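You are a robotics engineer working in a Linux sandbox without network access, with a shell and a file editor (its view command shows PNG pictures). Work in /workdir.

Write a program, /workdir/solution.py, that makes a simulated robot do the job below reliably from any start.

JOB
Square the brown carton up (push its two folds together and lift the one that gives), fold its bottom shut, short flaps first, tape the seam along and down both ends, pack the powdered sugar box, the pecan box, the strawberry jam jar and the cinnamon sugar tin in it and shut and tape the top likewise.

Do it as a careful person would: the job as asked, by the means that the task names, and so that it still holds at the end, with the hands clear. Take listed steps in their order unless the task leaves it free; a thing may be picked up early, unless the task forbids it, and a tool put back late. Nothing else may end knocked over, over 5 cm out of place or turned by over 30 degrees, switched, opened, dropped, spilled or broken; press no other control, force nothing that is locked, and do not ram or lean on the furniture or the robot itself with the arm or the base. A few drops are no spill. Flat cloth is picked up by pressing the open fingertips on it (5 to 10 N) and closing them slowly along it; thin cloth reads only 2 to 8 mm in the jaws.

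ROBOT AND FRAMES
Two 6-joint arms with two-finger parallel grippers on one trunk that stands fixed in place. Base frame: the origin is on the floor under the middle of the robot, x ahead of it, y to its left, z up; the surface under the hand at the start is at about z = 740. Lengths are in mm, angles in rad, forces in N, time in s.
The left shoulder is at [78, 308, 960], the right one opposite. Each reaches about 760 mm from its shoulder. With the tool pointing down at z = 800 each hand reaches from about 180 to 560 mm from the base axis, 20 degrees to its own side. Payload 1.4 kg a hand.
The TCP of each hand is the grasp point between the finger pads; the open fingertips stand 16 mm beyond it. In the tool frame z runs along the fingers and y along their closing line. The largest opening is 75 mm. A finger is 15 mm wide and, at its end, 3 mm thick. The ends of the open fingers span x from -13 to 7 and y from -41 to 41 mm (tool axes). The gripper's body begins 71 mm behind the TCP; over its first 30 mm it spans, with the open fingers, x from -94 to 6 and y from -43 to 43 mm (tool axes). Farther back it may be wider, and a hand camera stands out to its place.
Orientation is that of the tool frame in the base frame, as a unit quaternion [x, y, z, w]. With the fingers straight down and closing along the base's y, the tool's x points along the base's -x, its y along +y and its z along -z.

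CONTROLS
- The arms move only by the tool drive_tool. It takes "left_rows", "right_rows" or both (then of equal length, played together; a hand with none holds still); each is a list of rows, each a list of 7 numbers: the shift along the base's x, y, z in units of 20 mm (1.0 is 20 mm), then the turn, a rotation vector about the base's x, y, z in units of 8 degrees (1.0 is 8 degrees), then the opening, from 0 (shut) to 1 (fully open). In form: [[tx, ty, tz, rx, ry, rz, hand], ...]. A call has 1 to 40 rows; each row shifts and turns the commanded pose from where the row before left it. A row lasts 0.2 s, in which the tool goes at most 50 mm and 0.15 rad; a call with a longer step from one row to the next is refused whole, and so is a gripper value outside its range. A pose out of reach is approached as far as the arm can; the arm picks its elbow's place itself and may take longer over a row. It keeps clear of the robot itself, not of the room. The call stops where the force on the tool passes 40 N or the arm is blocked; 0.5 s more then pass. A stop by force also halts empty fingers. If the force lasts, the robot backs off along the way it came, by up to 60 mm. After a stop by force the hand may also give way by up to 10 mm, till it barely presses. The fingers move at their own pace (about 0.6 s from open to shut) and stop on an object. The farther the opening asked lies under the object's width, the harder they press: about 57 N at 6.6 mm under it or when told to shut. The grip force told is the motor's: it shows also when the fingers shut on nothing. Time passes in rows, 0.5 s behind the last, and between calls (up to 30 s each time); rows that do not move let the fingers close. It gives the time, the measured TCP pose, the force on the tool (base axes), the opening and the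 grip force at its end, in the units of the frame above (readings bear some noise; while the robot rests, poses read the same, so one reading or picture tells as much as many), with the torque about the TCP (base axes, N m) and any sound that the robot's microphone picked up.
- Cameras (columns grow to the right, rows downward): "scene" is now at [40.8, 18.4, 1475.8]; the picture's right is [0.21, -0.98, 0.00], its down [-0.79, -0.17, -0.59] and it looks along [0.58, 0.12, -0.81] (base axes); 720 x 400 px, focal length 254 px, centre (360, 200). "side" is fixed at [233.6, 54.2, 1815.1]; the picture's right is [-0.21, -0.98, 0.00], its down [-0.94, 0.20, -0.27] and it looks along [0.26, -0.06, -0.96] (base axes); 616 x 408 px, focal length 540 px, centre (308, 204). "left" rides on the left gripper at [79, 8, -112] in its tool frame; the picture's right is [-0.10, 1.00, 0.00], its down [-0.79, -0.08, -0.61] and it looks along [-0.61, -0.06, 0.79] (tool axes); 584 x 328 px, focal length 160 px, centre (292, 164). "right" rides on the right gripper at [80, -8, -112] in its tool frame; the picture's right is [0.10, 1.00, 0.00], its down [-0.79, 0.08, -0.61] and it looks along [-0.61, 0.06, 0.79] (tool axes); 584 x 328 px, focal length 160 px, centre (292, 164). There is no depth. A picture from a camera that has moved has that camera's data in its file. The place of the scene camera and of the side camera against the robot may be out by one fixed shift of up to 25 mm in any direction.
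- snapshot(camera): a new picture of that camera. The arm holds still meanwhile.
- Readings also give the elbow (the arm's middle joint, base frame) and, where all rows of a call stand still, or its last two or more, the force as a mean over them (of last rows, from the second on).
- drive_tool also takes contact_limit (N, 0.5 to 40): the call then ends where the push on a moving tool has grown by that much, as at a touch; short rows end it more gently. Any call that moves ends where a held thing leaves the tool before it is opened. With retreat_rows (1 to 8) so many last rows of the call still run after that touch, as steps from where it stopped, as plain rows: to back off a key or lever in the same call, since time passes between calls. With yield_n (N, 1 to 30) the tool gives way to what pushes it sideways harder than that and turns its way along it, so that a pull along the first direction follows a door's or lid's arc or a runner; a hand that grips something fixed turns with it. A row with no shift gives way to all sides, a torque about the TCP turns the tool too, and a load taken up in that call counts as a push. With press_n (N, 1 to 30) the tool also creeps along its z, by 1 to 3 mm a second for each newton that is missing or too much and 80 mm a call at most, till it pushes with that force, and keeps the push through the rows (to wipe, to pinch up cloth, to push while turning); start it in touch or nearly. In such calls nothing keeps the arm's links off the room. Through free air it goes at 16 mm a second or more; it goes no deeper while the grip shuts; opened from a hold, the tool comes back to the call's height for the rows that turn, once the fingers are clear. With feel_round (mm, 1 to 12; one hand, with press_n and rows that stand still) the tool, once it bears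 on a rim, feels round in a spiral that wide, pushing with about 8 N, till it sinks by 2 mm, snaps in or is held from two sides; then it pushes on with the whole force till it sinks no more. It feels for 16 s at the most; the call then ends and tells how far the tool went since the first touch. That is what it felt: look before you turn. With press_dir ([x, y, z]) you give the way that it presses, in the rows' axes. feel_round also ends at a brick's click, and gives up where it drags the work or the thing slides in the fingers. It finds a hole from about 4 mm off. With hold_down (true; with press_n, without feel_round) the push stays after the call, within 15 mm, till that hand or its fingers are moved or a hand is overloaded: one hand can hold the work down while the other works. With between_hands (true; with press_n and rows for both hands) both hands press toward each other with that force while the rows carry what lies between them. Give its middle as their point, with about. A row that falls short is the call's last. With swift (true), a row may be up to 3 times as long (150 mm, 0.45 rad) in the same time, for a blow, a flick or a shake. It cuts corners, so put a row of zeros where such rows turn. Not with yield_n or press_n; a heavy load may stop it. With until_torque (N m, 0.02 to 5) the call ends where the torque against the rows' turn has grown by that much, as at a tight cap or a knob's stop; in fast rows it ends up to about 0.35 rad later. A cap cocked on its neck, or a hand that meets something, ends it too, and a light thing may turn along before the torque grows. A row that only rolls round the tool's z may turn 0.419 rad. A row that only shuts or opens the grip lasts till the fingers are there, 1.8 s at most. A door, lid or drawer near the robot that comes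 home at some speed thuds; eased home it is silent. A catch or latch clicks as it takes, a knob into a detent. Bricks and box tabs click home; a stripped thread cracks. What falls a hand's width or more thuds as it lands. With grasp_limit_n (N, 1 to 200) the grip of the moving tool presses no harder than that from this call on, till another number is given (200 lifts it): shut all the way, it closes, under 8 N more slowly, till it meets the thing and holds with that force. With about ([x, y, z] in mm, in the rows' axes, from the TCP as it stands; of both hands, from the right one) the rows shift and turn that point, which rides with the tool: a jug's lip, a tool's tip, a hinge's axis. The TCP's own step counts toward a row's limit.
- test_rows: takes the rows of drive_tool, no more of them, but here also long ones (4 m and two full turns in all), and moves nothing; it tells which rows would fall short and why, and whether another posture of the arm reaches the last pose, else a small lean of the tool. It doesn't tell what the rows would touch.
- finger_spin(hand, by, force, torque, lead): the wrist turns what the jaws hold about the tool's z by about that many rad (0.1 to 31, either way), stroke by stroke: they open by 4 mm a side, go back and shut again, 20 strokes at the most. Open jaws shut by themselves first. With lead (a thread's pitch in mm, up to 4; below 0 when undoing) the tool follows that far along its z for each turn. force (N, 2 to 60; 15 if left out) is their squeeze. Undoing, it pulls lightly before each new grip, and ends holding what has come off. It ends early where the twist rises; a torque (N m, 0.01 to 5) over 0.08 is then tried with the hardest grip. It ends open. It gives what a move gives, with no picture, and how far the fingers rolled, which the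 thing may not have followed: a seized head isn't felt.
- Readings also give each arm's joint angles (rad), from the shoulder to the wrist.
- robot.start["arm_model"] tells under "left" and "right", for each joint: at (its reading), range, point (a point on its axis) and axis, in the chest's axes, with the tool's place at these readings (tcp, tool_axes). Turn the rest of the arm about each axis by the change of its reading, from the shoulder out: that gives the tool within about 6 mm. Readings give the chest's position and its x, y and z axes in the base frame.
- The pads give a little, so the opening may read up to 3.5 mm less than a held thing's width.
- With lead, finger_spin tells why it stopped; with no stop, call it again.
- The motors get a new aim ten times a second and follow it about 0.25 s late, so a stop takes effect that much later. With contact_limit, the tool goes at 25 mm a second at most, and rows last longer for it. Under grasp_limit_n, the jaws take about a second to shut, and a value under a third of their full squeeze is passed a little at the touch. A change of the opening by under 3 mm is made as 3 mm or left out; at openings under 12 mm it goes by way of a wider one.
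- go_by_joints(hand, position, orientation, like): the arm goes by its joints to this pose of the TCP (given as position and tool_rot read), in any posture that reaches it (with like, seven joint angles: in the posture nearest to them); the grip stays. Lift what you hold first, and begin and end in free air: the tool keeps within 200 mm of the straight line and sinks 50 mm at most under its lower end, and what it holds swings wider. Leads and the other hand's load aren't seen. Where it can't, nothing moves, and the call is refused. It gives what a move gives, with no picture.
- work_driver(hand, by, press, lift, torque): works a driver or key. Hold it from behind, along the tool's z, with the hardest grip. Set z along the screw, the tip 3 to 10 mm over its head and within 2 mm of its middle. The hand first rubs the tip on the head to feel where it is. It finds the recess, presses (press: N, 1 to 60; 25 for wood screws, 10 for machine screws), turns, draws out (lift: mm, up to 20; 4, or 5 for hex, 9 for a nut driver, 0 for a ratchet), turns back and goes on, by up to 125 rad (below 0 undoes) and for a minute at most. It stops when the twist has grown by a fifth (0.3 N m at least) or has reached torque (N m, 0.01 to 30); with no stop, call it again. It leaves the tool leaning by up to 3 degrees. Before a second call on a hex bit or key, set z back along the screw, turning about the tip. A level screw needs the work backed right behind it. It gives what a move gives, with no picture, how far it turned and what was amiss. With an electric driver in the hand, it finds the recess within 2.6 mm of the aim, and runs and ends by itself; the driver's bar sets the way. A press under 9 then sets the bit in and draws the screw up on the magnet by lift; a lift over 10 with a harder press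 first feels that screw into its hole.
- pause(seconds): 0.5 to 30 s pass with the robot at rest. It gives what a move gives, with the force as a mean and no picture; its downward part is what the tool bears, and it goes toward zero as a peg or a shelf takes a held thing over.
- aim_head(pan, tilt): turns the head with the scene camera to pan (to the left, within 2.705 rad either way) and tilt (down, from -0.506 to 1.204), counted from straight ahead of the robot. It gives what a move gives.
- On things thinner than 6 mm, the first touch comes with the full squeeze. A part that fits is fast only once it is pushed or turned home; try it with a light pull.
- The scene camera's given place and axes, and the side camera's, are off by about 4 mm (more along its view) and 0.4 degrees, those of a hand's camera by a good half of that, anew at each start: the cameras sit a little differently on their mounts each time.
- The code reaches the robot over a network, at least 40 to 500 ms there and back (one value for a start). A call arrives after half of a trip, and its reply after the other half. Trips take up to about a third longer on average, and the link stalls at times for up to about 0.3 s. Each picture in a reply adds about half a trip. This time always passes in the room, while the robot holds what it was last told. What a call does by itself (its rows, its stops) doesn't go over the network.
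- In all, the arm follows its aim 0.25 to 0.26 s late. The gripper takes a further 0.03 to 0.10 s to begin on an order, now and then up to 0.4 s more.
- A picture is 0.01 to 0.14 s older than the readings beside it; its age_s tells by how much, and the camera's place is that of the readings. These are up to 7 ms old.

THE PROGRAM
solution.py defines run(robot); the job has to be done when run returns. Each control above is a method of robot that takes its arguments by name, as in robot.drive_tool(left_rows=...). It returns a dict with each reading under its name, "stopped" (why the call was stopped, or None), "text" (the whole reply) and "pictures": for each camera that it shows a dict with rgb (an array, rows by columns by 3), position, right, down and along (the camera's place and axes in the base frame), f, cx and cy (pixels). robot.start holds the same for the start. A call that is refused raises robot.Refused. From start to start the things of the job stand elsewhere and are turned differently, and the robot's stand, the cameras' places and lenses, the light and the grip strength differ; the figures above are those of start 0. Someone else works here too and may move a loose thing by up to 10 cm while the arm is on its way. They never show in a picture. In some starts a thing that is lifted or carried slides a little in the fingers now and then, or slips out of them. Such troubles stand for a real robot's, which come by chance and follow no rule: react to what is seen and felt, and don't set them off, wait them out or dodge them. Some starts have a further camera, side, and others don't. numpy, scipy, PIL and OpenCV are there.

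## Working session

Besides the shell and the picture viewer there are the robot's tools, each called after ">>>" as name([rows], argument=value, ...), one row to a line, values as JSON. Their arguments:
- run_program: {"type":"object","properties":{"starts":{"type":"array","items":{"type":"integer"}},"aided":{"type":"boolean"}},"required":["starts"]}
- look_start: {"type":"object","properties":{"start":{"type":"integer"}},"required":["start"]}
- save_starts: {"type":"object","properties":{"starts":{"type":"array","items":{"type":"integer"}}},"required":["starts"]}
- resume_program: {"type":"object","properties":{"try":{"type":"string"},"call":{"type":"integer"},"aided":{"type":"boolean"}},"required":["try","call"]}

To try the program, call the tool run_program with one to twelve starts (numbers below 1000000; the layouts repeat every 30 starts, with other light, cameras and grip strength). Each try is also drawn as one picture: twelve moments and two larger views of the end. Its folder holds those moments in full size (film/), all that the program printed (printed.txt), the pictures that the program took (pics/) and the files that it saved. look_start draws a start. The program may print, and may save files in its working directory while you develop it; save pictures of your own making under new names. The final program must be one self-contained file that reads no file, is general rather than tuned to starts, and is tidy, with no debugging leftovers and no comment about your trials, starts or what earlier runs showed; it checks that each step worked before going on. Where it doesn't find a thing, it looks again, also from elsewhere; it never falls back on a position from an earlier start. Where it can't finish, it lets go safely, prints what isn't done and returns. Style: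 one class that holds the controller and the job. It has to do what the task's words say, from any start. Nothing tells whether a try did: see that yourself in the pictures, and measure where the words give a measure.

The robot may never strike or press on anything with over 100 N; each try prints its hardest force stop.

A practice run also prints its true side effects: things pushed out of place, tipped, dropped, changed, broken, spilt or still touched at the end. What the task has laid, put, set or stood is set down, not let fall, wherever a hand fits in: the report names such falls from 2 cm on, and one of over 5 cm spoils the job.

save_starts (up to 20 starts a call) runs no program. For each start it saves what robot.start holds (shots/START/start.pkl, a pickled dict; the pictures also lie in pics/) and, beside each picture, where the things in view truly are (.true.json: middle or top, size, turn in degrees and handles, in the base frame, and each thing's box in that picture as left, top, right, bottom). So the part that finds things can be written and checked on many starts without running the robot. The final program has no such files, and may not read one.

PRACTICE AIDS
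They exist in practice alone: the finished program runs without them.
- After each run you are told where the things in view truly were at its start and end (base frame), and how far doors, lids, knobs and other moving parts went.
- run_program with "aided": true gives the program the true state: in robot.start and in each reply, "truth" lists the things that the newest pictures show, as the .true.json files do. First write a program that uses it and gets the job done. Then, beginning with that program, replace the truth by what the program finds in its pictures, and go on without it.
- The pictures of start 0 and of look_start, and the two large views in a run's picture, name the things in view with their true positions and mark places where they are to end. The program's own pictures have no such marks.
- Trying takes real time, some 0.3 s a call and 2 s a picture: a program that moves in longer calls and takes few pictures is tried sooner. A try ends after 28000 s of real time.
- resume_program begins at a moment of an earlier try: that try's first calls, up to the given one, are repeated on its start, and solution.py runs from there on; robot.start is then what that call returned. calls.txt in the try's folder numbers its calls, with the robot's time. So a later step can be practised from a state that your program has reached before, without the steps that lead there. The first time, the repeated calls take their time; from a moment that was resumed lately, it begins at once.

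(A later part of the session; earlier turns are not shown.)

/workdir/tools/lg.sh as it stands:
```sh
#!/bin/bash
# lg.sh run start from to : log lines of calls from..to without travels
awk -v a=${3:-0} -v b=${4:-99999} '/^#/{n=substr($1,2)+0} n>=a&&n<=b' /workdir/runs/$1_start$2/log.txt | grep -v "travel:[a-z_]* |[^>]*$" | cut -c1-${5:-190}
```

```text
truly, at the end (base frame, mm): brown carton middle [491.0, -189.0, 797.0], turned -57.0 degrees; powdered sugar box middle [422.0, -278.0, 765.0], turned -148.0 degrees; brown carton inside top [431.0, -228.0, 748.0], turned -57.0 degrees; pecan box middle [368.0, -205.0, 763.0], turned -140.0 degrees; strawberry jam jar middle [468.0, -250.0, 769.0], turned -168.0 degrees; cinnamon sugar tin middle [416.0, -173.0, 767.0], turned 12.0 degrees; brown carton back top flap middle [398.0, -244.0, 853.0], turned to 89.8 degrees (shut 90.0, open 0.0); brown carton right top flap middle [467.0, -281.0, 849.0], turned to 89.7 degrees (shut 90.0, open 0.0); brown carton back wall middle [368.0, -263.0, 797.0], turned to 87.8 degrees (shut 90.0, open 0.0); brown carton right wall middle [485.0, -311.0, 797.0], turned to 92.2 degrees (shut 90.0, open 0.0); yellow napkin middle [486.0, 449.0, 764.0], its own corners [[453.0, 479.0, 741.0], [474.0, 331.0, 745.0], [515.0, 475.0, 799.0], [494.0, 573.0, 729.0]], 22% lying open; brown carton front top flap middle [461.0, -209.0, 853.0], turned to 90.0 degrees (shut 90.0, open 0.0); brown carton left top flap middle [392.0, -171.0, 849.0], turned to 89.7 degrees (shut 90.0, open 0.0); brown carton back bottom flap middle [398.0, -243.0, 742.0], turned to 90.0 degrees (shut 90.0, open 0.0); brown carton left wall middle [374.0, -141.0, 797.0], turned to 92.2 degrees (shut 90.0, open 0.0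); brown carton front bottom flap middle [461.0, -209.0, 742.0], turned to 89.9 degrees (shut 90.0, open 0.0)
truly, parts that move: brown carton left bottom flap turns from 90 (shut) to 0 (open) degrees: 0 at the start, -0.1 to 157.8 on the way, 89.7 at the end; brown carton front bottom flap turns from 90 (shut) to 0 (open) degrees: 0 at the start, -1.6 to 90.4 on the way, 89.9 at the end; brown carton left wall turns from 90 (shut) to 0 (open) degrees: 2 at the start, 2 to 135 on the way, 92.2 at the end; brown carton back bottom flap turns from 90 (shut) to 0 (open) degrees: 0 at the start, -4.3 to 90.4 on the way, 90 at the end; brown carton back wall turns from 90 (shut) to 0 (open) degrees: 178 at the start, 45 to 178 on the way, 87.8 at the end; brown carton left top flap turns from 90 (shut) to 0 (open) degrees: 0 at the start, -0.2 to 147.7 on the way, 89.7 at the end; brown carton front top flap turns from 90 (shut) to 0 (open) degrees: 0 at the start, -0.8 to 90.4 on the way, 90 at the end; brown carton back top flap turns from 90 (shut) to 0 (open) degrees: 0 at the start, -1.7 to 90.3 on the way, 89.8 at the end
The carton is packed, and taped at both ends.
fith@0 meha@6 lata@25 sqca@44 stca@85 fosh@116 fosh@131 folo@148 tabo@240 tabo@284 tabo@380 tuca@384 path@404 path@428 path@451 path@476 path@497 path@542 path@567 path@590 fosh@612 fosh@627 folo@642 tato@718 tato@765 tato@861 puta@865 end@888 real 1044s cpu 91 | c 430,-226,57 yaw -57 th 88

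start 143: the program ran to its end; ended at 2267 s after 1144 calls; force stops 0; side effects: none; picture: runs/116_start143/film.png
truly, at the start (base frame, mm): brown carton middle [507.0, -243.0, 742.0], turned -109.0 degrees; powdered sugar box middle [483.0, -59.0, 762.0], turned 90.0 degrees; brown carton inside top [460.0, -227.0, 813.0], turned -109.0 degrees; pecan box middle [483.0, 37.0, 760.0], turned 90.0 degrees; strawberry jam jar middle [385.0, -59.0, 766.0], turned 90.0 degrees; cinnamon sugar tin middle [385.0, 37.0, 764.0], turned 90.0 degrees; brown carton front bottom flap middle [421.0, -214.0, 742.0], turned to 0.0 degrees (shut 90.0, open 0.0); brown carton back bottom flap middle [376.0, -347.0, 751.0], turned to 0.0 degrees (shut 90.0, open 0.0); brown carton left bottom flap middle [434.0, -187.0, 748.0], turned to 0.0 degrees (shut 90.0, open 0.0); yellow napkin middle [486.0, 499.0, 764.0], its own corners [[453.0, 529.0, 741.0], [474.0, 381.0, 745.0], [515.0, 525.0, 799.0], [494.0, 623.0, 729.0]], 22% lying open; brown carton back wall middle [463.0, -376.0, 751.0], turned to 178.0 degrees (shut 90.0, open 0.0); brown carton left wall middle [517.0, -215.0, 748.0], turned to 2.0 degrees (shut 90.0, open 0.0); toppings tray middle [435.0, -11.0, 746.0], turned 90.0 degrees; brown carton left top flap middle [600.0, -243.0, 748.0], turned to 0.0 degrees (shut 90.0, open 0.0); brown carton front top flap middle [594.0, -272.0, 742.0], turned to 0.0 degrees (shut 90.0, open 0.0); brown carton back top flap middle [549.0, -405.0, 751.0], turned to 0.0 degrees (shut 90.0, open 0.0)
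truly, at the end (base frame, mm): brown carton middle [480.0, -230.0, 797.0], turned -64.0 degrees; powdered sugar box middle [400.0, -320.0, 765.0], turned 24.0 degrees; brown carton inside top [416.0, -262.0, 748.0], turned -64.0 degrees; pecan box middle [360.0, -237.0, 763.0], turned -153.0 degrees; strawberry jam jar middle [459.0, -283.0, 769.0], turned 89.0 degrees; cinnamon sugar tin middle [412.0, -212.0, 767.0], turned -102.0 degrees; brown carton back top flap middle [381.0, -273.0, 853.0], turned to 89.6 degrees (shut 90.0, open 0.0); brown carton right top flap middle [445.0, -318.0, 849.0], turned to 89.7 degrees (shut 90.0, open 0.0); brown carton back wall middle [349.0, -289.0, 797.0], turned to 88.0 degrees (shut 90.0, open 0.0); brown carton right wall middle [459.0, -351.0, 797.0], turned to 92.0 degrees (shut 90.0, open 0.0); brown carton front top flap middle [448.0, -246.0, 853.0], turned to 89.8 degrees (shut 90.0, open 0.0); brown carton left top flap middle [384.0, -201.0, 849.0], turned to 89.7 degrees (shut 90.0, open 0.0); yellow napkin middle [486.0, 499.0, 764.0], its own corners [[453.0, 529.0, 741.0], [474.0, 381.0, 745.0], [515.0, 525.0, 799.0], [494.0, 623.0, 729.0]], 22% lying open; brown carton back bottom flap middle [381.0, -273.0, 742.0], turned to 90.0 degrees (shut 90.0, open 0.0); brown carton left wall middle [369.0, -168.0, 797.0], turned to 92.0 degrees (shut 90.0, open 0.0); brown carton front bottom flap middle [448.0, -246.0, 742.0], turned to 90.0 degrees (shut 90.0, open 0.0)
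truly, parts that move: brown carton front bottom flap turns from 90 (shut) to 0 (open) degrees: 0 at the start, -1.6 to 90.4 on the way, 90 at the end; brown carton back bottom flap turns from 90 (shut) to 0 (open) degrees: 0 at the start, -1.9 to 90.4 on the way, 90 at the end; brown carton left bottom flap turns from 90 (shut) to 0 (open) degrees: 0 at the start, 0 to 154.4 on the way, 89.7 at the end; brown carton back wall turns from 90 (shut) to 0 (open) degrees: 178 at the start, 45 to 178 on the way, 88 at the end; brown carton left wall turns from 90 (shut) to 0 (open) degrees: 2 at the start, 2 to 135 on the way, 92 at the end; brown carton left top flap turns from 90 (shut) to 0 (open) degrees: 0 at the start, 0 to 146.9 on the way, 89.7 at the end; brown carton front top flap turns from 90 (shut) to 0 (open) degrees: 0 at the start, -1.7 to 90.3 on the way, 89.8 at the end; brown carton back top flap turns from 90 (shut) to 0 (open) degrees: 0 at the start, -0.6 to 90.3 on the way, 89.6 at the end
Trouble with "tape the top": the carton does not show as it should
Trouble with "tape the top": no tape shows on the end of the seam
Trouble with "tape the top": stopped in row 5 (left hand): the arm was blocked (hand on something outside)
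Trouble with "tape the top": the roller has slipped off the end wall
The carton is packed, and taped at both ends.
fith@0 meha@6 lata@25 sqca@45 stca@112 fosh@142 fosh@158 folo@172 tabo@274 tabo@319 tabo@420 tuca@424 path@447 path@474 path@495 path@523 path@548 path@574 fosh@603 fosh@619 folo@633 tato@714 tato@760! fica@806 tato@807! fica@909 tato@910! fica@952 tato@953! fica@999 tato@1000 tato@1097 puta@1119 end@1144 real 1476s cpu 188 | c 414,-259,57 yaw -64 th 88

start 144: the program ran to its end; ended at 2029 s after 992 calls; force stops 0; side effects: none; picture: runs/116_start144/film.png
truly, at the start (base frame, mm): brown carton middle [451.0, -249.0, 742.0], turned -92.0 degrees; powdered sugar box middle [354.0, -7.0, 762.0], turned -30.0 degrees; brown carton inside top [401.0, -247.0, 813.0], turned -92.0 degrees; pecan box middle [437.0, -56.0, 760.0], turned -30.0 degrees; strawberry jam jar middle [404.0, 77.0, 766.0], turned -30.0 degrees; cinnamon sugar tin middle [487.0, 29.0, 764.0], turned -30.0 degrees; brown carton left bottom flap middle [364.0, -216.0, 748.0], turned to 0.0 degrees (shut 90.0, open 0.0); brown carton front bottom flap middle [359.0, -246.0, 742.0], turned to 0.0 degrees (shut 90.0, open 0.0); brown carton back bottom flap middle [355.0, -386.0, 751.0], turned to 0.0 degrees (shut 90.0, open 0.0); yellow napkin middle [486.0, 499.0, 764.0], its own corners [[453.0, 529.0, 741.0], [474.0, 381.0, 745.0], [515.0, 525.0, 799.0], [494.0, 623.0, 729.0]], 22% lying open; brown carton left wall middle [452.0, -219.0, 748.0], turned to 2.0 degrees (shut 90.0, open 0.0); brown carton back wall middle [447.0, -389.0, 751.0], turned to 178.0 degrees (shut 90.0, open 0.0); brown carton left top flap middle [539.0, -221.0, 748.0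], turned to 0.0 degrees (shut 90.0, open 0.0); brown carton front top flap middle [542.0, -251.0, 742.0], turned to 0.0 degrees (shut 90.0, open 0.0); brown carton back top flap middle [538.0, -391.0, 751.0], turned to 0.0 degrees (shut 90.0, open 0.0); toppings tray middle [420.0, 10.0, 746.0], turned -30.0 degrees
truly, at the end (base frame, mm): brown carton middle [469.0, -227.0, 797.0], turned -58.0 degrees; powdered sugar box middle [399.0, -323.0, 765.0], turned -150.0 degrees; brown carton inside top [408.0, -265.0, 748.0], turned -58.0 degrees; pecan box middle [344.0, -245.0, 763.0], turned 35.0 degrees; strawberry jam jar middle [446.0, -292.0, 769.0], turned -55.0 degrees; cinnamon sugar tin middle [410.0, -200.0, 767.0], turned 152.0 degrees; brown carton back top flap middle [374.0, -280.0, 853.0], turned to 89.8 degrees (shut 90.0, open 0.0); brown carton right top flap middle [443.0, -319.0, 849.0], turned to 89.7 degrees (shut 90.0, open 0.0); brown carton back wall middle [344.0, -299.0, 797.0], turned to 87.8 degrees (shut 90.0, open 0.0); brown carton right wall middle [460.0, -350.0, 797.0], turned to 92.2 degrees (shut 90.0, open 0.0); brown carton front top flap middle [438.0, -246.0, 853.0], turned to 89.9 degrees (shut 90.0, open 0.0); brown carton left top flap middle [370.0, -208.0, 849.0], turned to 89.7 degrees (shut 90.0, open 0.0); yellow napkin middle [486.0, 499.0, 764.0], its own corners [[453.0, 529.0, 741.0], [474.0, 381.0, 745.0], [515.0, 525.0, 799.0], [494.0, 623.0, 729.0]], 22% lying open; brown carton back bottom flap middle [374.0, -280.0, 742.0], turned to 90.0 degrees (shut 90.0, open 0.0); brown carton left wall middle [352.0, -177.0, 797.0], turned to 92.2 degrees (shut 90.0, open 0.0); brown carton front bottom flap middle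 [439.0, -246.0, 742.0], turned to 89.9 degrees (shut 90.0, open 0.0)
truly, parts that move: brown carton left bottom flap turns from 90 (shut) to 0 (open) degrees: 0 at the start, 0 to 155 on the way, 89.7 at the end; brown carton front bottom flap turns from 90 (shut) to 0 (open) degrees: 0 at the start, -1.7 to 90.4 on the way, 89.9 at the end; brown carton back bottom flap turns from 90 (shut) to 0 (open) degrees: 0 at the start, -3.1 to 90.4 on the way, 90 at the end; brown carton left wall turns from 90 (shut) to 0 (open) degrees: 2 at the start, 2 to 135 on the way, 92.2 at the end; brown carton back wall turns from 90 (shut) to 0 (open) degrees: 178 at the start, 45 to 178 on the way, 87.8 at the end; brown carton left top flap turns from 90 (shut) to 0 (open) degrees: 0 at the start, -0.2 to 149.8 on the way, 89.7 at the end; brown carton front top flap turns from 90 (shut) to 0 (open) degrees: 0 at the start, -0.9 to 90.4 on the way, 89.9 at the end; brown carton back top flap turns from 90 (shut) to 0 (open) degrees: 0 at the start, -5.1 to 90.4 on the way, 89.8 at the end
Trouble with "fold the long top flaps": stopped in row 12 (right hand): the held thing left the tool
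The carton is packed, and taped at both ends.
fith@0 meha@6 lata@22 sqca@43 stca@122 fosh@152 fosh@167 folo@182 tabo@273 tabo@316 tabo@413 tuca@417 path@439 path@476 path@501 path@528 path@549 path@574 path@595 fosh@622 fosh@662 folo@679! fica@743 fita@744 lata@746 folo@767 tato@810 tato@854 tato@963 puta@967 end@992 real 1242s cpu 106 | c 406,-263,57 yaw -58 th 88

start 145: the program ran to its end; ended at 1460 s after 780 calls; force stops 0; side effects: none; picture: runs/116_start145/film.png
truly, at the start (base frame, mm): brown carton middle [411.0, -289.0, 742.0], turned -85.0 degrees; powdered sugar box middle [385.0, 18.0, 762.0], turned 11.0 degrees; brown carton inside top [362.0, -293.0, 813.0], turned -85.0 degrees; pecan box middle [480.0, 37.0, 760.0], turned 11.0 degrees; strawberry jam jar middle [367.0, 114.0, 766.0], turned 11.0 degrees; cinnamon sugar tin middle [461.0, 133.0, 764.0], turned 11.0 degrees; yellow napkin middle [436.0, 499.0, 764.0], its own corners [[403.0, 529.0, 741.0], [424.0, 381.0, 745.0], [465.0, 525.0, 799.0], [444.0, 623.0, 729.0]], 22% lying open; brown carton left bottom flap middle [321.0, -267.0, 748.0], turned to 0.0 degrees (shut 90.0, open 0.0); brown carton front bottom flap middle [320.0, -297.0, 742.0], turned to 0.0 degrees (shut 90.0, open 0.0); brown carton left wall middle [408.0, -259.0, 748.0], turned to 2.0 degrees (shut 90.0, open 0.0); brown carton back bottom flap middle [333.0, -437.0, 751.0], turned to 0.0 degrees (shut 90.0, open 0.0); brown carton back wall middle [424.0, -428.0, 751.0], turned to 178.0 degrees (shut 90.0, open 0.0); brown carton left top flap middle [495.0, -250.0, 748.0], turned to 0.0 degrees (shut 90.0, open 0.0); brown carton front top flap middle [502.0, -280.0, 742.0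], turned to 0.0 degrees (shut 90.0, open 0.0); brown carton back top flap middle [515.0, -419.0, 751.0], turned to 0.0 degrees (shut 90.0, open 0.0); toppings tray middle [423.0, 75.0, 746.0], turned 11.0 degrees
truly, at the end (base frame, mm): brown carton middle [487.0, -184.0, 797.0], turned -59.0 degrees; powdered sugar box middle [418.0, -282.0, 765.0], turned -152.0 degrees; brown carton inside top [426.0, -221.0, 748.0], turned -59.0 degrees; pecan box middle [368.0, -204.0, 763.0], turned 36.0 degrees; strawberry jam jar middle [468.0, -250.0, 769.0], turned 179.0 degrees; cinnamon sugar tin middle [418.0, -174.0, 767.0], turned -171.0 degrees; brown carton back top flap middle [398.0, -245.0, 853.0], turned to 89.8 degrees (shut 90.0, open 0.0); brown carton right top flap middle [460.0, -282.0, 849.0], turned to 89.7 degrees (shut 90.0, open 0.0); brown carton back wall middle [368.0, -264.0, 797.0], turned to 92.8 degrees (shut 90.0, open 0.0); yellow napkin middle [436.0, 499.0, 764.0], its own corners [[403.0, 529.0, 741.0], [424.0, 381.0, 745.0], [465.0, 525.0, 799.0], [444.0, 623.0, 729.0]], 22% lying open; brown carton right wall middle [480.0, -311.0, 797.0], turned to 87.2 degrees (shut 90.0, open 0.0); red tape gun middle [425.0, -604.0, 769.0], turned 19.0 degrees; brown carton front top flap middle [457.0, -203.0, 853.0], turned to 90.0 degrees (shut 90.0, open 0.0); brown carton left top flap middle [395.0, -167.0, 849.0], turned to 89.7 degrees (shut 90.0, open 0.0); brown carton back bottom flap middle [398.0, -245.0, 742.0], turned to 90.0 degrees (shut 90.0, open 0.0); brown carton left wall middle [375.0, -137.0, 797.0], turned to 87.2 degrees (shut 90.0, open 0.0)
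truly, parts that move: brown carton left bottom flap turns from 90 (shut) to 0 (open) degrees: 0 at the start, 0 to 155.5 on the way, 89.7 at the end; brown carton front bottom flap turns from 90 (shut) to 0 (open) degrees: 0 at the start, -1.6 to 90.4 on the way, 90 at the end; brown carton left wall turns from 90 (shut) to 0 (open) degrees: 2 at the start, 2 to 135 on the way, 87.2 at the end; brown carton back bottom flap turns from 90 (shut) to 0 (open) degrees: 0 at the start, -2.7 to 90.4 on the way, 90 at the end; brown carton back wall turns from 90 (shut) to 0 (open) degrees: 178 at the start, 45 to 178 on the way, 92.8 at the end; brown carton left top flap turns from 90 (shut) to 0 (open) degrees: 0 at the start, -1.4 to 147.9 on the way, 89.7 at the end; brown carton front top flap turns from 90 (shut) to 0 (open) degrees: 0 at the start, -2.6 to 90.4 on the way, 90 at the end; brown carton back top flap turns from 90 (shut) to 0 (open) degrees: 0 at the start, -0.7 to 90.3 on the way, 89.8 at the end
The carton is packed, and taped at both ends.
fith@0 meha@6 lata@22 sqca@42 stca@85 fosh@102 fosh@118 folo@133 tabo@205 tabo@247 tabo@358 tuca@379 path@401 path@426 path@455 path@482 path@501 fosh@522 fosh@536 folo@550 tato@620 tato@662 tato@753 puta@757 end@780 real 976s cpu 89 | c 428,-224,57 yaw -59 th 93

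start 146: the program ran to its end; ended at 1903 s after 943 calls; force stops 0; side effects: none; picture: runs/116_start146/film.png
truly, at the start (base frame, mm): brown carton middle [520.0, -248.0, 742.0], turned -122.0 degrees; powdered sugar box middle [588.0, 75.0, 762.0], turned 117.0 degrees; brown carton inside top [478.0, -221.0, 813.0], turned -122.0 degrees; pecan box middle [545.0, 161.0, 760.0], turned 117.0 degrees; strawberry jam jar middle [500.0, 31.0, 766.0], turned 117.0 degrees; cinnamon sugar tin middle [457.0, 117.0, 764.0], turned 117.0 degrees; yellow napkin middle [536.0, 449.0, 764.0], its own corners [[503.0, 479.0, 741.0], [524.0, 331.0, 745.0], [565.0, 475.0, 799.0], [544.0, 573.0, 729.0]], 22% lying open; brown carton back bottom flap middle [368.0, -318.0, 751.0], turned to 0.0 degrees (shut 90.0, open 0.0); brown carton front bottom flap middle [443.0, -199.0, 742.0], turned to 0.0 degrees (shut 90.0, open 0.0); brown carton left bottom flap middle [462.0, -176.0, 748.0], turned to 0.0 degrees (shut 90.0, open 0.0); brown carton back wall middle [446.0, -366.0, 751.0], turned to 178.0 degrees (shut 90.0, open 0.0); brown carton left wall middle [536.0, -222.0, 748.0], turned to 2.0 degrees (shut 90.0, open 0.0); brown carton back top flap middle [523.0, -415.0, 751.0], turned to 0.0 degrees (shut 90.0, open 0.0); brown carton left top flap middle [610.0, -269.0, 748.0], turned to 0.0 degrees (shut 90.0, open 0.0); brown carton front top flap middle [598.0, -297.0, 742.0], turned to 0.0 degrees (shut 90.0, open 0.0)
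truly, at the end (base frame, mm): brown carton middle [502.0, -186.0, 798.0], turned -58.0 degrees; powdered sugar box middle [430.0, -275.0, 765.0], turned 30.0 degrees; brown carton inside top [441.0, -224.0, 748.0], turned -58.0 degrees; pecan box middle [377.0, -193.0, 763.0], turned 34.0 degrees; strawberry jam jar middle [469.0, -229.0, 768.0], turned 128.0 degrees; cinnamon sugar tin middle [432.0, -174.0, 767.0], turned -25.0 degrees; brown carton back top flap middle [407.0, -238.0, 853.0], turned to 89.7 degrees (shut 90.0, open 0.0); brown carton right top flap middle [475.0, -277.0, 849.0], turned to 89.7 degrees (shut 90.0, open 0.0); brown carton back wall middle [377.0, -257.0, 797.0], turned to 87.8 degrees (shut 90.0, open 0.0); brown carton right wall middle [493.0, -308.0, 797.0], turned to 92.2 degrees (shut 90.0, open 0.0); brown carton front top flap middle [472.0, -205.0, 853.0], turned to 90.0 degrees (shut 90.0, open 0.0); yellow napkin middle [536.0, 449.0, 764.0], its own corners [[503.0, 479.0, 741.0], [524.0, 331.0, 745.0], [565.0, 475.0, 799.0], [544.0, 573.0, 729.0]], 22% lying open; brown carton left top flap middle [404.0, -166.0, 849.0], turned to 89.7 degrees (shut 90.0, open 0.0); brown carton back bottom flap middle [407.0, -238.0, 742.0], turned to 89.9 degrees (shut 90.0, open 0.0); red tape gun middle [546.0, -571.0, 769.0], turned 6.0 degrees; brown carton left wall middle [386.0, -135.0, 797.0], turned to 92.2 degrees (shut 90.0, open 0.0)
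truly, parts that move: brown carton back bottom flap turns from 90 (shut) to 0 (open) degrees: 0 at the start, -2.4 to 90.4 on the way, 89.9 at the end; brown carton front bottom flap turns from 90 (shut) to 0 (open) degrees: 0 at the start, -2.2 to 90.4 on the way, 89.9 at the end; brown carton left bottom flap turns from 90 (shut) to 0 (open) degrees: 0 at the start, 0 to 155.9 on the way, 89.7 at the end; brown carton back wall turns from 90 (shut) to 0 (open) degrees: 178 at the start, 45 to 178 on the way, 87.8 at the end; brown carton left wall turns from 90 (shut) to 0 (open) degrees: 2 at the start, 2 to 135 on the way, 92.2 at the end; brown carton back top flap turns from 90 (shut) to 0 (open) degrees: 0 at the start, -3.1 to 90.4 on the way, 89.7 at the end; brown carton left top flap turns from 90 (shut) to 0 (open) degrees: 0 at the start, -0.1 to 149.8 on the way, 89.7 at the end; brown carton front top flap turns from 90 (shut) to 0 (open) degrees: 0 at the start, -1.5 to 90.4 on the way, 90 at the end
The carton is packed, and taped at both ends.
fith@0 meha@13 lata@29 sqca@51 stca@128 fosh@149 fosh@164 folo@178 tabo@272 tabo@315 tabo@411 tuca@431 path@451 path@488 path@516 path@533 path@561 path@585 path@608 path@632 fosh@657 fosh@674 folo@690 tato@767 tato@812 tato@922 puta@926 end@943 real 1160s cpu 104 | c 440,-221,57 yaw -58 th 88

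start 147: the program ran to its end; ended at 1907 s after 981 calls; force stops 0; side effects: none; picture: runs/116_start147/film.png
truly, at the start (base frame, mm): brown carton middle [523.0, -211.0, 742.0], turned -115.0 degrees; powdered sugar box middle [476.0, 185.0, 762.0], turned -114.0 degrees; brown carton inside top [478.0, -190.0, 813.0], turned -115.0 degrees; pecan box middle [437.0, 97.0, 760.0], turned -114.0 degrees; strawberry jam jar middle [565.0, 145.0, 766.0], turned -114.0 degrees; cinnamon sugar tin middle [526.0, 58.0, 764.0], turned -114.0 degrees; brown carton back bottom flap middle [380.0, -298.0, 751.0], turned to 0.0 degrees (shut 90.0, open 0.0); brown carton right bottom flap middle [371.0, -327.0, 744.0], turned to -0.0 degrees (shut 90.0, open 0.0); brown carton front bottom flap middle [440.0, -172.0, 742.0], turned to 0.0 degrees (shut 90.0, open 0.0); brown carton left bottom flap middle [457.0, -146.0, 748.0], turned to 0.0 degrees (shut 90.0, open 0.0); brown carton back wall middle [463.0, -337.0, 751.0], turned to 178.0 degrees (shut 90.0, open 0.0); brown carton left wall middle [536.0, -184.0, 748.0], turned to 2.0 degrees (shut 90.0, open 0.0); brown carton back top flap middle [545.0, -376.0, 751.0], turned to 0.0 degrees (shut 90.0, open 0.0); yellow napkin middle [536.0, 549.0, 764.0], its own corners [[503.0, 579.0, 741.0], [524.0, 431.0, 745.0], [565.0, 575.0, 799.0], [544.0, 673.0, 729.0]], 22% lying open; brown carton front top flap middle [605.0, -250.0, 742.0], turned to 0.0 degrees (shut 90.0, open 0.0); brown carton left top flap middle [615.0, -221.0, 748.0], turned to 0.0 degrees (shut 90.0, open 0.0)
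truly, at the end (base frame, mm): brown carton middle [486.0, -190.0, 797.0], turned -59.0 degrees; powdered sugar box middle [415.0, -296.0, 765.0], turned -151.0 degrees; brown carton inside top [424.0, -228.0, 748.0], turned -59.0 degrees; pecan box middle [369.0, -205.0, 763.0], turned 33.0 degrees; strawberry jam jar middle [469.0, -244.0, 769.0], turned -115.0 degrees; cinnamon sugar tin middle [418.0, -181.0, 767.0], turned 61.0 degrees; brown carton back top flap middle [391.0, -243.0, 853.0], turned to 89.7 degrees (shut 90.0, open 0.0); brown carton right top flap middle [458.0, -282.0, 849.0], turned to 89.7 degrees (shut 90.0, open 0.0); brown carton back wall middle [361.0, -261.0, 797.0], turned to 88.3 degrees (shut 90.0, open 0.0); brown carton right wall middle [476.0, -313.0, 797.0], turned to 91.7 degrees (shut 90.0, open 0.0); brown carton front top flap middle [455.0, -209.0, 853.0], turned to 90.0 degrees (shut 90.0, open 0.0); brown carton left top flap middle [388.0, -170.0, 849.0], turned to 89.7 degrees (shut 90.0, open 0.0); brown carton back bottom flap middle [391.0, -243.0, 742.0], turned to 90.0 degrees (shut 90.0, open 0.0); yellow napkin middle [536.0, 549.0, 764.0], its own corners [[503.0, 579.0, 741.0], [524.0, 431.0, 745.0], [565.0, 575.0, 799.0], [544.0, 673.0, 729.0]], 22% lying open; red tape gun middle [551.0, -546.0, 769.0], turned 12.0 degrees; brown carton left wall middle [370.0, -139.0, 797.0], turned to 91.7 degrees (shut 90.0, open 0.0)
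truly, parts that move: brown carton back bottom flap turns from 90 (shut) to 0 (open) degrees: 0 at the start, -4.6 to 90.4 on the way, 90 at the end; brown carton right bottom flap turns from 90 (shut) to 0 (open) degrees: -0 at the start, -0 to 157 on the way, 89.7 at the end; brown carton front bottom flap turns from 90 (shut) to 0 (open) degrees: 0 at the start, -1.5 to 90.4 on the way, 90 at the end; brown carton left bottom flap turns from 90 (shut) to 0 (open) degrees: 0 at the start, 0 to 156.7 on the way, 89.7 at the end; brown carton back wall turns from 90 (shut) to 0 (open) degrees: 178 at the start, 45 to 178 on the way, 88.3 at the end; brown carton left wall turns from 90 (shut) to 0 (open) degrees: 2 at the start, 2 to 135 on the way, 91.7 at the end; brown carton back top flap turns from 90 (shut) to 0 (open) degrees: 0 at the start, -2.9 to 90.4 on the way, 89.7 at the end; brown carton front top flap turns from 90 (shut) to 0 (open) degrees: 0 at the start, -1.2 to 90.4 on the way, 90 at the end
Trouble with "pack the things": the powdered sugar box is not where it was
Trouble with "fold the long top flaps": stopped in row 7 (right hand): the held thing left the tool
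The carton is packed, and taped at both ends.
fith@0 meha@6 lata@25 sqca@44 stca@113 fosh@129 fosh@145 folo@160 tabo@231 tabo@271 tabo@371 tuca@375 path@398 path@440! fica@449 path@450 path@472 path@499 path@519 path@544 path@568 path@593 path@614 fosh@645 fosh@660 folo@676! fica@740 fita@741 folo@743 tato@784 tato@828 tato@939 puta@961 end@981 real 1161s cpu 91 | c 423,-226,57 yaw -59 th 88

start 148: the program ran to its end; ended at 1877 s after 1011 calls; force stops 0; side effects: none; picture: runs/116_start148/film.png
truly, at the start (base frame, mm): brown carton middle [405.0, -300.0, 742.0], turned -83.0 degrees; powdered sugar box middle [491.0, -10.0, 762.0], turned 100.0 degrees; brown carton inside top [356.0, -307.0, 813.0], turned -83.0 degrees; pecan box middle [475.0, 85.0, 760.0], turned 100.0 degrees; strawberry jam jar middle [395.0, -27.0, 766.0], turned 100.0 degrees; cinnamon sugar tin middle [378.0, 68.0, 764.0], turned 100.0 degrees; brown carton front bottom flap middle [315.0, -312.0, 742.0], turned to 0.0 degrees (shut 90.0, open 0.0); brown carton left bottom flap middle [315.0, -282.0, 748.0], turned to 0.0 degrees (shut 90.0, open 0.0); brown carton back bottom flap middle [333.0, -451.0, 751.0], turned to 0.0 degrees (shut 90.0, open 0.0); brown carton left wall middle [401.0, -270.0, 748.0], turned to 2.0 degrees (shut 90.0, open 0.0); yellow napkin middle [436.0, 499.0, 764.0], its own corners [[403.0, 529.0, 741.0], [424.0, 381.0, 745.0], [465.0, 525.0, 799.0], [444.0, 623.0, 729.0]], 22% lying open; brown carton back wall middle [423.0, -439.0, 751.0], turned to 178.0 degrees (shut 90.0, open 0.0); brown carton left top flap middle [488.0, -259.0, 748.0], turned to 0.0 degrees (shut 90.0, open 0.0); brown carton front top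 flap middle [496.0, -288.0, 742.0], turned to 0.0 degrees (shut 90.0, open 0.0); brown carton back top flap middle [514.0, -427.0, 751.0], turned to 0.0 degrees (shut 90.0, open 0.0); red tape gun middle [470.0, -617.0, 769.0], turned 7.0 degrees
truly, at the end (base frame, mm): powdered sugar box middle [491.0, -10.0, 762.0], turned 100.0 degrees; brown carton inside top [434.0, -219.0, 916.0], turned 120.0 degrees; pecan box middle [475.0, 85.0, 760.0], turned 100.0 degrees; strawberry jam jar middle [395.0, -27.0, 766.0], turned 100.0 degrees; cinnamon sugar tin middle [378.0, 68.0, 764.0], turned 100.0 degrees; brown carton left bottom flap middle [467.0, -279.0, 918.0], turned to 89.6 degrees (shut 90.0, open 0.0); brown carton back bottom flap middle [405.0, -242.0, 923.0], turned to 89.1 degrees (shut 90.0, open 0.0); brown carton back wall middle [375.0, -260.0, 866.0], turned to 87.7 degrees (shut 90.0, open 0.0); brown carton left wall middle [486.0, -309.0, 866.0], turned to 92.3 degrees (shut 90.0, open 0.0); yellow napkin middle [436.0, 499.0, 764.0], its own corners [[403.0, 529.0, 741.0], [424.0, 381.0, 745.0], [465.0, 525.0, 799.0], [444.0, 623.0, 729.0]], 22% lying open; brown carton front bottom flap middle [465.0, -201.0, 922.0], turned to 89.4 degrees (shut 90.0, open 0.0); brown carton back top flap middle [375.0, -260.0, 775.0], turned to 0.4 degrees (shut 90.0, open 0.0); brown carton left top flap middle [486.0, -309.0, 779.0], turned to 0.0 degrees (shut 90.0, open 0.0); brown carton right bottom flap middle [403.0, -163.0, 918.0], turned to 89.7 degrees (shut 90.0, open 0.0); red tape gun middle [482.0, -620.0, 769.0], turned 9.0 degrees; brown carton right wall middle [383.0, -134.0, 866.0], turned to 92.3 degrees (shut 90.0, open 0.0)
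truly, parts that move: brown carton front bottom flap turns from 90 (shut) to 0 (open) degrees: 0 at the start, -1.3 to 90.4 on the way, 89.4 at the end; brown carton left bottom flap turns from 90 (shut) to 0 (open) degrees: 0 at the start, 0 to 155.7 on the way, 89.6 at the end; brown carton back bottom flap turns from 90 (shut) to 0 (open) degrees: 0 at the start, -4.3 to 90.4 on the way, 89.1 at the end; brown carton left wall turns from 90 (shut) to 0 (open) degrees: 2 at the start, 2 to 135 on the way, 92.3 at the end; brown carton back wall turns from 90 (shut) to 0 (open) degrees: 178 at the start, 45 to 178 on the way, 87.7 at the end; brown carton left top flap turns from 90 (shut) to 0 (open) degrees: 0 at the start, 0 to 0 on the way, 0 at the end; brown carton front top flap turns from 90 (shut) to 0 (open) degrees: 0 at the start, -1.3 to 1.9 on the way, 0.2 at the end; brown carton back top flap turns from 90 (shut) to 0 (open) degrees: 0 at the start, -0.3 to 2.7 on the way, 0.4 at the end
Not done: tape the bottom; turn the carton over; pack the things; tape the top; put the tape gun back
fith@0 meha@6 lata@22 sqca@43 stca@94 fosh@127 fosh@143 folo@159 tabo@253 tabo@297 tabo@392 tabo@468 tabo@543 tabo@616 tabo@692 tabo@766 tabo@840 tabo@915 puta@991 end@1011 real 1176s cpu 99 | c 435,-221,126 yaw -60 th 92

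start 149: the program ran to its end; ended at 1707 s after 870 calls; force stops 0; side effects: none; picture: runs/116_start149/film.png
truly, at the start (base frame, mm): brown carton middle [499.0, -149.0, 742.0], turned -74.0 degrees; powdered sugar box middle [430.0, 262.0, 762.0], turned -47.0 degrees; brown carton inside top [451.0, -163.0, 813.0], turned -74.0 degrees; pecan box middle [496.0, 192.0, 760.0], turned -47.0 degrees; strawberry jam jar middle [501.0, 329.0, 766.0], turned -47.0 degrees; cinnamon sugar tin middle [567.0, 260.0, 764.0], turned -47.0 degrees; brown carton left bottom flap middle [407.0, -145.0, 748.0], turned to 0.0 degrees (shut 90.0, open 0.0); brown carton front bottom flap middle [411.0, -175.0, 742.0], turned to 0.0 degrees (shut 90.0, open 0.0); brown carton left wall middle [491.0, -120.0, 748.0], turned to 2.0 degrees (shut 90.0, open 0.0); brown carton back bottom flap middle [451.0, -309.0, 751.0], turned to 0.0 degrees (shut 90.0, open 0.0); brown carton left top flap middle [575.0, -96.0, 748.0], turned to 0.0 degrees (shut 90.0, open 0.0); brown carton back wall middle [538.0, -284.0, 751.0], turned to 178.0 degrees (shut 90.0, open 0.0); brown carton front top flap middle [587.0, -124.0, 742.0], turned to 0.0 degrees (shut 90.0, open 0.0); brown carton back top flap middle [626.0, -258.0, 751.0], turned to 0.0 degrees (shut 90.0, open 0.0); toppings tray middle [498.0, 260.0, 746.0], turned -47.0 degrees; yellow napkin middle [536.0, 649.0, 764.0], its own corners [[503.0, 679.0, 741.0], [524.0, 531.0, 745.0], [565.0, 675.0, 799.0], [544.0, 773.0, 729.0]], 22% lying open
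truly, at the end (base frame, mm): brown carton middle [490.0, -185.0, 797.0], turned -57.0 degrees; powdered sugar box middle [421.0, -278.0, 765.0], turned -148.0 degrees; brown carton inside top [430.0, -224.0, 748.0], turned -57.0 degrees; pecan box middle [372.0, -204.0, 763.0], turned 34.0 degrees; strawberry jam jar middle [466.0, -245.0, 769.0], turned -39.0 degrees; cinnamon sugar tin middle [423.0, -177.0, 767.0], turned 134.0 degrees; brown carton back top flap middle [397.0, -240.0, 853.0], turned to 89.9 degrees (shut 90.0, open 0.0); brown carton right top flap middle [466.0, -277.0, 849.0], turned to 89.7 degrees (shut 90.0, open 0.0); brown carton back wall middle [367.0, -259.0, 797.0], turned to 87.8 degrees (shut 90.0, open 0.0); brown carton right wall middle [484.0, -307.0, 797.0], turned to 92.2 degrees (shut 90.0, open 0.0); brown carton front top flap middle [460.0, -205.0, 853.0], turned to 90.0 degrees (shut 90.0, open 0.0); brown carton left top flap middle [391.0, -168.0, 849.0], turned to 89.7 degrees (shut 90.0, open 0.0); brown carton back bottom flap middle [397.0, -240.0, 742.0], turned to 90.0 degrees (shut 90.0, open 0.0); red tape gun middle [544.0, -473.0, 769.0], turned 29.0 degrees; toppings tray middle [498.0, 260.0, 746.0], turned -47.0 degrees; brown carton left wall middle [372.0, -137.0, 797.0], turned to 92.2 degrees (shut 90.0, open 0.0)
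truly, parts that move: brown carton left bottom flap turns from 90 (shut) to 0 (open) degrees: 0 at the start, 0 to 154.5 on the way, 89.7 at the end; brown carton front bottom flap turns from 90 (shut) to 0 (open) degrees: 0 at the start, -1.7 to 90.4 on the way, 90 at the end; brown carton left wall turns from 90 (shut) to 0 (open) degrees: 2 at the start, 2 to 135 on the way, 92.2 at the end; brown carton back bottom flap turns from 90 (shut) to 0 (open) degrees: 0 at the start, -4.5 to 90.4 on the way, 90 at the end; brown carton left top flap turns from 90 (shut) to 0 (open) degrees: 0 at the start, -0.4 to 149.1 on the way, 89.7 at the end; brown carton back wall turns from 90 (shut) to 0 (open) degrees: 178 at the start, 45 to 178 on the way, 87.8 at the end; brown carton front top flap turns from 90 (shut) to 0 (open) degrees: 0 at the start, -0.9 to 90.4 on the way, 90 at the end; brown carton back top flap turns from 90 (shut) to 0 (open) degrees: 0 at the start, -2.6 to 90.4 on the way, 89.9 at the end
Trouble with "pack the things": the strawberry jam jar has been moved
The carton is packed, and taped at both ends.
fith@0 meha@6 lata@22 sqca@43 stca@84 fosh@99 fosh@114 folo@127 tabo@197 tabo@263 tabo@355 tuca@374 path@394 path@412 path@439 path@457 path@484! fica@494 path@495 path@512 path@541 path@561 fosh@584 fosh@605 folo@637 tato@710 tato@753 tato@845 puta@849 end@870 real 1066s cpu 87 | c 428,-222,57 yaw -57 th 88
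```

```bash
cd /workdir; tools/lg.sh 116 148 253 620 175 | grep "==\|tape [sr]\|roll_end:\(7\|10\|13\)\|roll_seam:\(6\|10\)" | cut -d'|' -f1 | head -60; tools/lg.sh 116 148 616 1011 175 | grep "tape [sr]" | tr '\n' ' ' | sed 's/  */ /g'
```

```text
#267 roll_end:7 l(-107,0,155) e(-3,0,-2) F(8,0,-1) w0 r(112,-2,-20) e(-3,-1,-2) F(-6,0,-1) w22 R(112,1,-18) 
#269 roll_end:10 r(119,2,-36) e(4,2,-2) F(-6,0,-2) w22 R(115,3,-37) 
#271 roll_end:13 r(119,0,-54) e(4,1,-4) F(-6,0,-1) w22 R(116,4,-54) 
   tape scene {} #
#282 roll_seam:6 r(85,0,4) e(1,-3,-7) F(0,0,-6) w22 R(79,1,9) 
#286 roll_seam:10 r(-26,-2,7) e(-11,-6,-4) F(-1,0,-7) w22 R(-28,-4,10) 
   tape scene {} ##
== tape the bottom 1 (call 297)
   tape scene {} .....#######
   tape scene {'end': -1} ...
   tape right {'end': 1} ###
#363 roll_end:7 l(-105,1,158) e(-1,1,2) F(8,0,-1) w0 r(117,1,-22) e(2,-1,-4) F(-6,0,0) w22 R(113,3,-19) 
#365 roll_end:10 r(121,5,-30) e(6,4,4) F(-6,0,-2) w22 R(115,7,-31) 
#367 roll_end:13 r(117,-1,-57) e(2,0,-7) F(-6,-1,0) w22 R(115,3,-57) 
   tape scene {} .
#378 roll_seam:6 r(96,1,4) e(1,-3,-7) F(0,-1,-5) w22 R(89,2,10) 
#382 roll_seam:10 r(-23,0,5) e(-8,-5,-6) F(-1,1,-8) w22 R(-26,1,10) 
   tape scene {} ##
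== tape the bottom 2 (call 392)
   tape scene {} ....########
   tape scene {'end': -1} ###
   tape right {'end': 1} ###
   tape scene {} #
#453 roll_seam:6 r(83,-1,3) e(-1,-6,-8) F(0,0,-8) w22 R(75,2,11) 
#457 roll_seam:10 r(-19,0,6) e(-4,-3,-5) F(-1,0,-9) w22 R(-25,0,10) 
   tape scene {} ##
== tape the bottom 3 (call 468)
   tape scene {} ....########
   tape scene {'end': -1} ###
   tape right {'end': 1} ###
   tape scene {} #
#529 roll_seam:6 r(85,0,2) e(1,-6,-9) F(0,0,-8) w22 R(77,1,10) 
#533 roll_seam:10 r(-15,0,5) e(0,-5,-6) F(-2,1,-11) w22 R(-19,0,10) 
   tape scene {} ##
== tape the bottom 4 (call 543)
   tape scene {} ....########
   tape scene {'end': -1} ###
   tape right {'end': 1} ###
   tape scene {} #
#601 roll_seam:6 r(85,-3,3) e(1,-6,-8) F(0,0,-6) w22 R(78,-2,10) 
#605 roll_seam:10 r(-23,2,5) e(-8,-4,-6) F(-1,-1,-5) w22 R(-29,1,11) 
   tape scene {} ##
== tape the bottom 5 (call 616)
   tape scene {} ....########
   tape scene {'end': -1} ###
   tape right {'end': 1} ###
 tape scene {} ....######## tape scene {'end': -1} ### tape right {'end': 1} ### tape scene {} # tape scene {} ## tape scene {} ....######## tape scene {'end': -1} ### tape right {'end': 1} ### tape scene {} # tape scene {} ## tape scene {} ....######## tape scene {'end': -1} ### tape right {'end': 1} ### tape scene {} # tape scene {} ## tape scene {} ....######## tape scene {'end': -1} ### tape right {'end': 1} ### tape scene {} # tape scene {} ## tape scene {} ....######## tape scene {'end': -1} ### tape right {'end': 1} ### tape scene {} # tape scene {} ## 
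```

```bash
cd /workdir; tools/lg.sh 116 148 392 445 175 | cut -c1-175 | head -40; python3 tools/pn.py 2 4 290,110,450,240 116_148#396s 116_148#472s
```

```text
#392 set_gun:12 r(429,-243,138) e(-1,1,-1) F(0,0,1) w75 | c 453,-226,126 yaw -66 th 92 
== tape the bottom 2 (call 392)
  #396 look s60 r78 r(204,58,157)d(3,4,-3) err(0,-4,0,-1) 
   tape scene {} ....########
   tape scene {'end': -1} ###
   tape right {'end': 1} ###
  #405 look s58 l68 r70 l(-40,103,157)d(3,3,-1) r(-1,-106,146)d(0,-2,-1) err(0,-4,-1,0) 
#407 bring_to_spot:8 l(-44,84,159) e(-2,10,1) F(1,-1,0) w0 r(2,-75,149) e(2,-1,-1) F(-1,0,0) w0 | c 462,-223,126 yaw -65 th 92 
#408 bring_to_spot:9 l(-45,81,160) e(-2,7,1) F(2,-5,0) w0 r(2,-74,151) e(2,0,0) F(-2,4,-1) w0 | c 462,-222,127 yaw -65 th 92 
#409 bring_to_spot:10 l(-80,-62,158) e(-2,-1,-1) F(6,2,-1) w0 r(62,-9,149) e(-3,-5,-1) F(-4,-1,-2) w0 | c 438,-218,128 yaw -145 th 92 
  #410 look s54 err(-4,0,-1,1) 
#411 bring_to_spot:19 l(-38,75,157) e(-5,3,-1) F(1,-2,2) w0 r(-17,-78,148) e(2,3,-2) F(-1,4,1) w0 | c 435,-220,127 yaw -146 th 92 
  #412 look s56 err(-4,0,-1,1) 
#413 bring_to_spot:19 l(-30,74,157) e(-10,3,-1) F(2,1,3) w0 r(-14,-81,150) e(5,2,-1) F(-2,4,1) w0 | c 439,-223,127 yaw -149 th 92 
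#414 let_go:bring_to_spot l(-38,113,172) e(-1,-1,5) F(0,3,2) w0 r(-46,-113,199) e(-1,0,-1) F(0,0,-1) w0 | c 439,-224,126 yaw -149 th 92 
  #415 look s57 err(-4,0,-1,1) 
  #424 look s62 l70 r67 l(-137,-40,157)d(-7,1,-2) r(134,0,149)d(3,0,0) err(4,0,-1,1) 
#426 bring_to_spot:8 l(-115,-43,160) e(-11,-1,1) F(1,2,0) w0 r(109,1,147) e(5,1,-4) F(-1,-1,0) w0 | c 445,-221,126 yaw -149 th 92 
#427 bring_to_spot:9 l(-112,-44,159) e(-8,-2,0) F(5,2,0) w0 r(107,1,148) e(3,1,-3) F(-5,-1,-1) w0 | c 445,-221,127 yaw -148 th 92 
#428 bring_to_spot:10 l(41,-108,159) e(1,-2,0) F(-1,7,-1) w0 r(4,100,149) e(2,-2,-2) F(0,-4,-1) w0 | c 436,-219,128 yaw -54 th 92 
  #429 look s56 err(0,-4,0,-2) 
#430 bring_to_spot:19 l(-105,-24,158) e(-3,-8,0) F(-2,2,3) w0 r(109,-22,150) e(0,4,-1) F(-4,-1,0) w0 | c 436,-223,128 yaw -58 th 92 
  #431 look s54 err(0,-4,0,-1) 
#432 let_go:bring_to_spot l(-146,-28,172) e(1,-2,4) F(-4,1,2) w0 r(140,-52,198) e(0,-2,-1) F(0,0,0) w0 | c 436,-222,126 yaw -58 th 92 
  #433 look s54 err(0,-4,0,-1) 
  #434 look s54 err(0,-4,0,-1) 
   tape scene {} #
  #439 look_at tape  r80/70 d(0,7,-2) (-9,-3,1)
#440 take_gun:8 r(412,-290,68) e(-1,1,-1) F(0,0,0) w75 | c 436,-222,126 yaw -58 th 92 
  #441 look_at tape  r81/68 d(0,0,2) (-9,-2,1)
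#442 take_gun:11 r(422,-291,36) e(5,-1,7) F(0,0,-1) w75 | c 436,-222,126 yaw -58 th 92 
#443 take_gun:14 r(421,-291,34) e(4,0,5) F(0,0,-1) w22 | c 436,-222,126 yaw -58 th 92 
#444 take_gun:22 r(402,-291,-24) e(0,2,1) F(0,0,0) w22 R(501,-121,-33) | c 436,-222,126 yaw -58 th 92 
  #446 hold (2,-2,1) (0,-3,-1)
  #451 look s55 r(80,-3,29)d(2,-2,0) R(74,0,32) err(0,-4,0,-1) 
```

View /workdir/view/a.png

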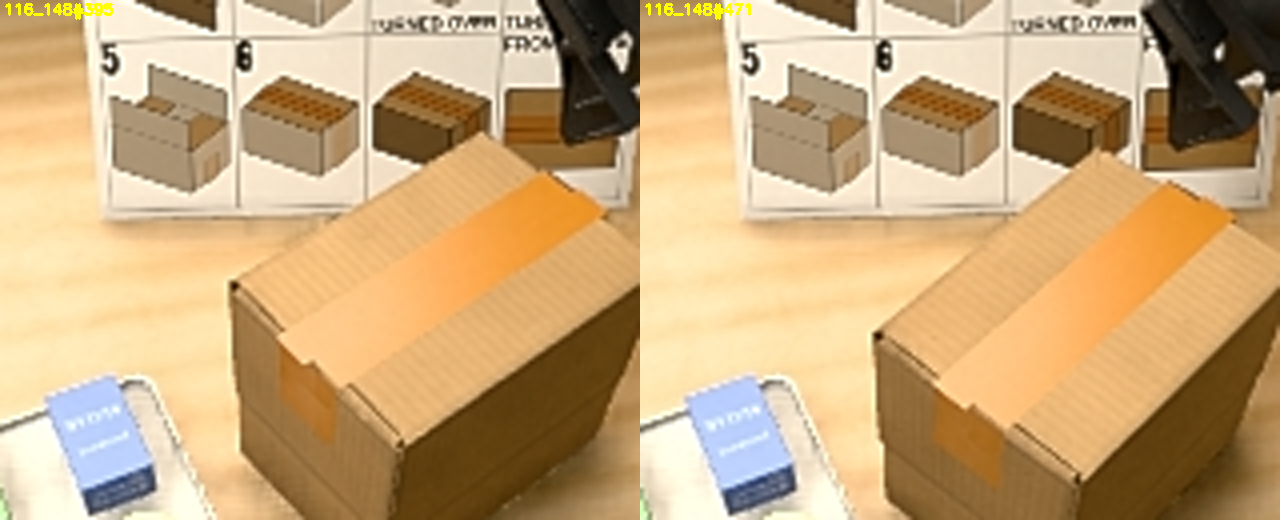

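```bash
cd /workdir; cat dev/rep.py; ls dev; ls runs | sed 's/_start.*//' | sort -u | tail -25 | tr '\n' ' '; du -sh runs
```

```text
"""replay of pictures from runs >= 092: Rep(run).at(k) restores the program's state before picture k"""
import sys,glob,json,pickle,time
sys.path.insert(0,'/workdir/tools'); from pn import files
exec(''.join(open(f).read() for f in sorted(glob.glob('/workdir/src/*.py'))))
exec(open('/workdir/dev/aid.py').read().split('class Dev')[0])
def I(v): return '(' + ','.join(str(int(round(x))) for x in v) + ')'
class Rep(Packer):
    def __init__(s,run):
        s.S,s.F=files(run)
        class R: start=s.S[0]['reply']; Refused=KeyError
        super().__init__(R); s.run=run
    def index(s,n,cam='s'): return min((k for k in range(len(s.S)) if s.S[k]['cam'].startswith(cam)),key=lambda k:abs(s.S[k]['n']-n))
    def goto(s,k):
        s.k=k; s.__dict__.update(pickle.loads(s.S[k]['state'])); [vars(t).update(edges=THINGS[t.name][3],period=THINGS[t.name][4]) for t in (*s.things,s.tray,s.gun)]; s.reply=s.S[k]['reply']; s.sh=s.S[k]; return s
    def call(s,control,**kw):
        k=next(k for k in range(s.k,len(s.S)) if s.S[k]['cam']==kw['camera']); sh=s.S[k]
        return {'pictures':{sh['cam']:{**sh['pic'],'rgb':cv2.imread(s.F[k])[...,::-1]}}}
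    def true(s):
        t=true_carton(s.sh['truth'],88); return t and as_record(t,s.carton)
    def err(s,c=None):
        c=c or s.carton; r=s.true(); return vec(*(rot_z(c.yaw).T@(c.foot-r.foot))[:2],wrap(c.yaw-r.yaw,180),c.shear-r.shear)
    def draw(s,view,plates,im=None,col=(0,255,0),sc=2):
        if im is None: im=cv2.resize(np.uint8(np.clip(np.exp(view.light)-DARK,0,255))[...,::-1],None,fx=sc,fy=sc)
        for p in s.contours(view,plates).pixels: cv2.circle(im,tuple(np.int32((p+.5)*sc)),1,col,-1)
        return im
aid.py
an1.py
an10.py
an11.py
an12.py
an2.py
an3.py
an4.py
an5.py
an6.py
an7.py
an8.py
an9.py
drop.py
dry.py
ds.py
e0.py
e1.py
e10.py
e11.py
e12.py
e13.py
e14.py
e15.py
e16.py
e17.py
e18.py
e19.py
e2.py
e20.py
e21.py
e22.py
e23.py
e24.py
e25.py
e26.py
e27.py
e28.py
e29.py
e3.py
e30.py
e4.py
e5.py
e6.py
e7.py
e8.py
e9.py
edges.py
fl.py
flip.py
geo.py
gun.py
guns.json
hid.pkl
k1.py
k2.py
k3.py
k4.py
k5.py
k6.py
k7.py
lay.py
lays.py
lib0.py
lib1.py
off.py
r1.py
r2.py
rep.py
s1.py
s10.py
s2.py
s3.py
s4.py
s5.py
s6.py
s7.py
s8.py
s9.py
see0.py
sq1.py
t1.py
t10.py
t11.py
t12.py
t13.py
t14.py
t15.py
t16.py
t2.py
t3.py
t4.py
t5.py
t6.py
t7.py
t8.py
t9.py
tru.py
u1.py
u2.py
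u3.py
u4.py
u5.py
u6.py
v1.py
v2.py
v3.py
v4.py
v5.py
v6.py
v7.py
v8.py
v9.py
vis0.py
w1.py
w2.py
w3.py
w4.py
x1.py
x2.py
x3.py
x4.py
x5.py
x6.py
x7.py
x_low.py
x_short.py
092 093 094 095 096 097 098 099 100 101 102 103 104 105 106 107 108 109 110 111 112 113 114 115 116 7.4G	runs
```

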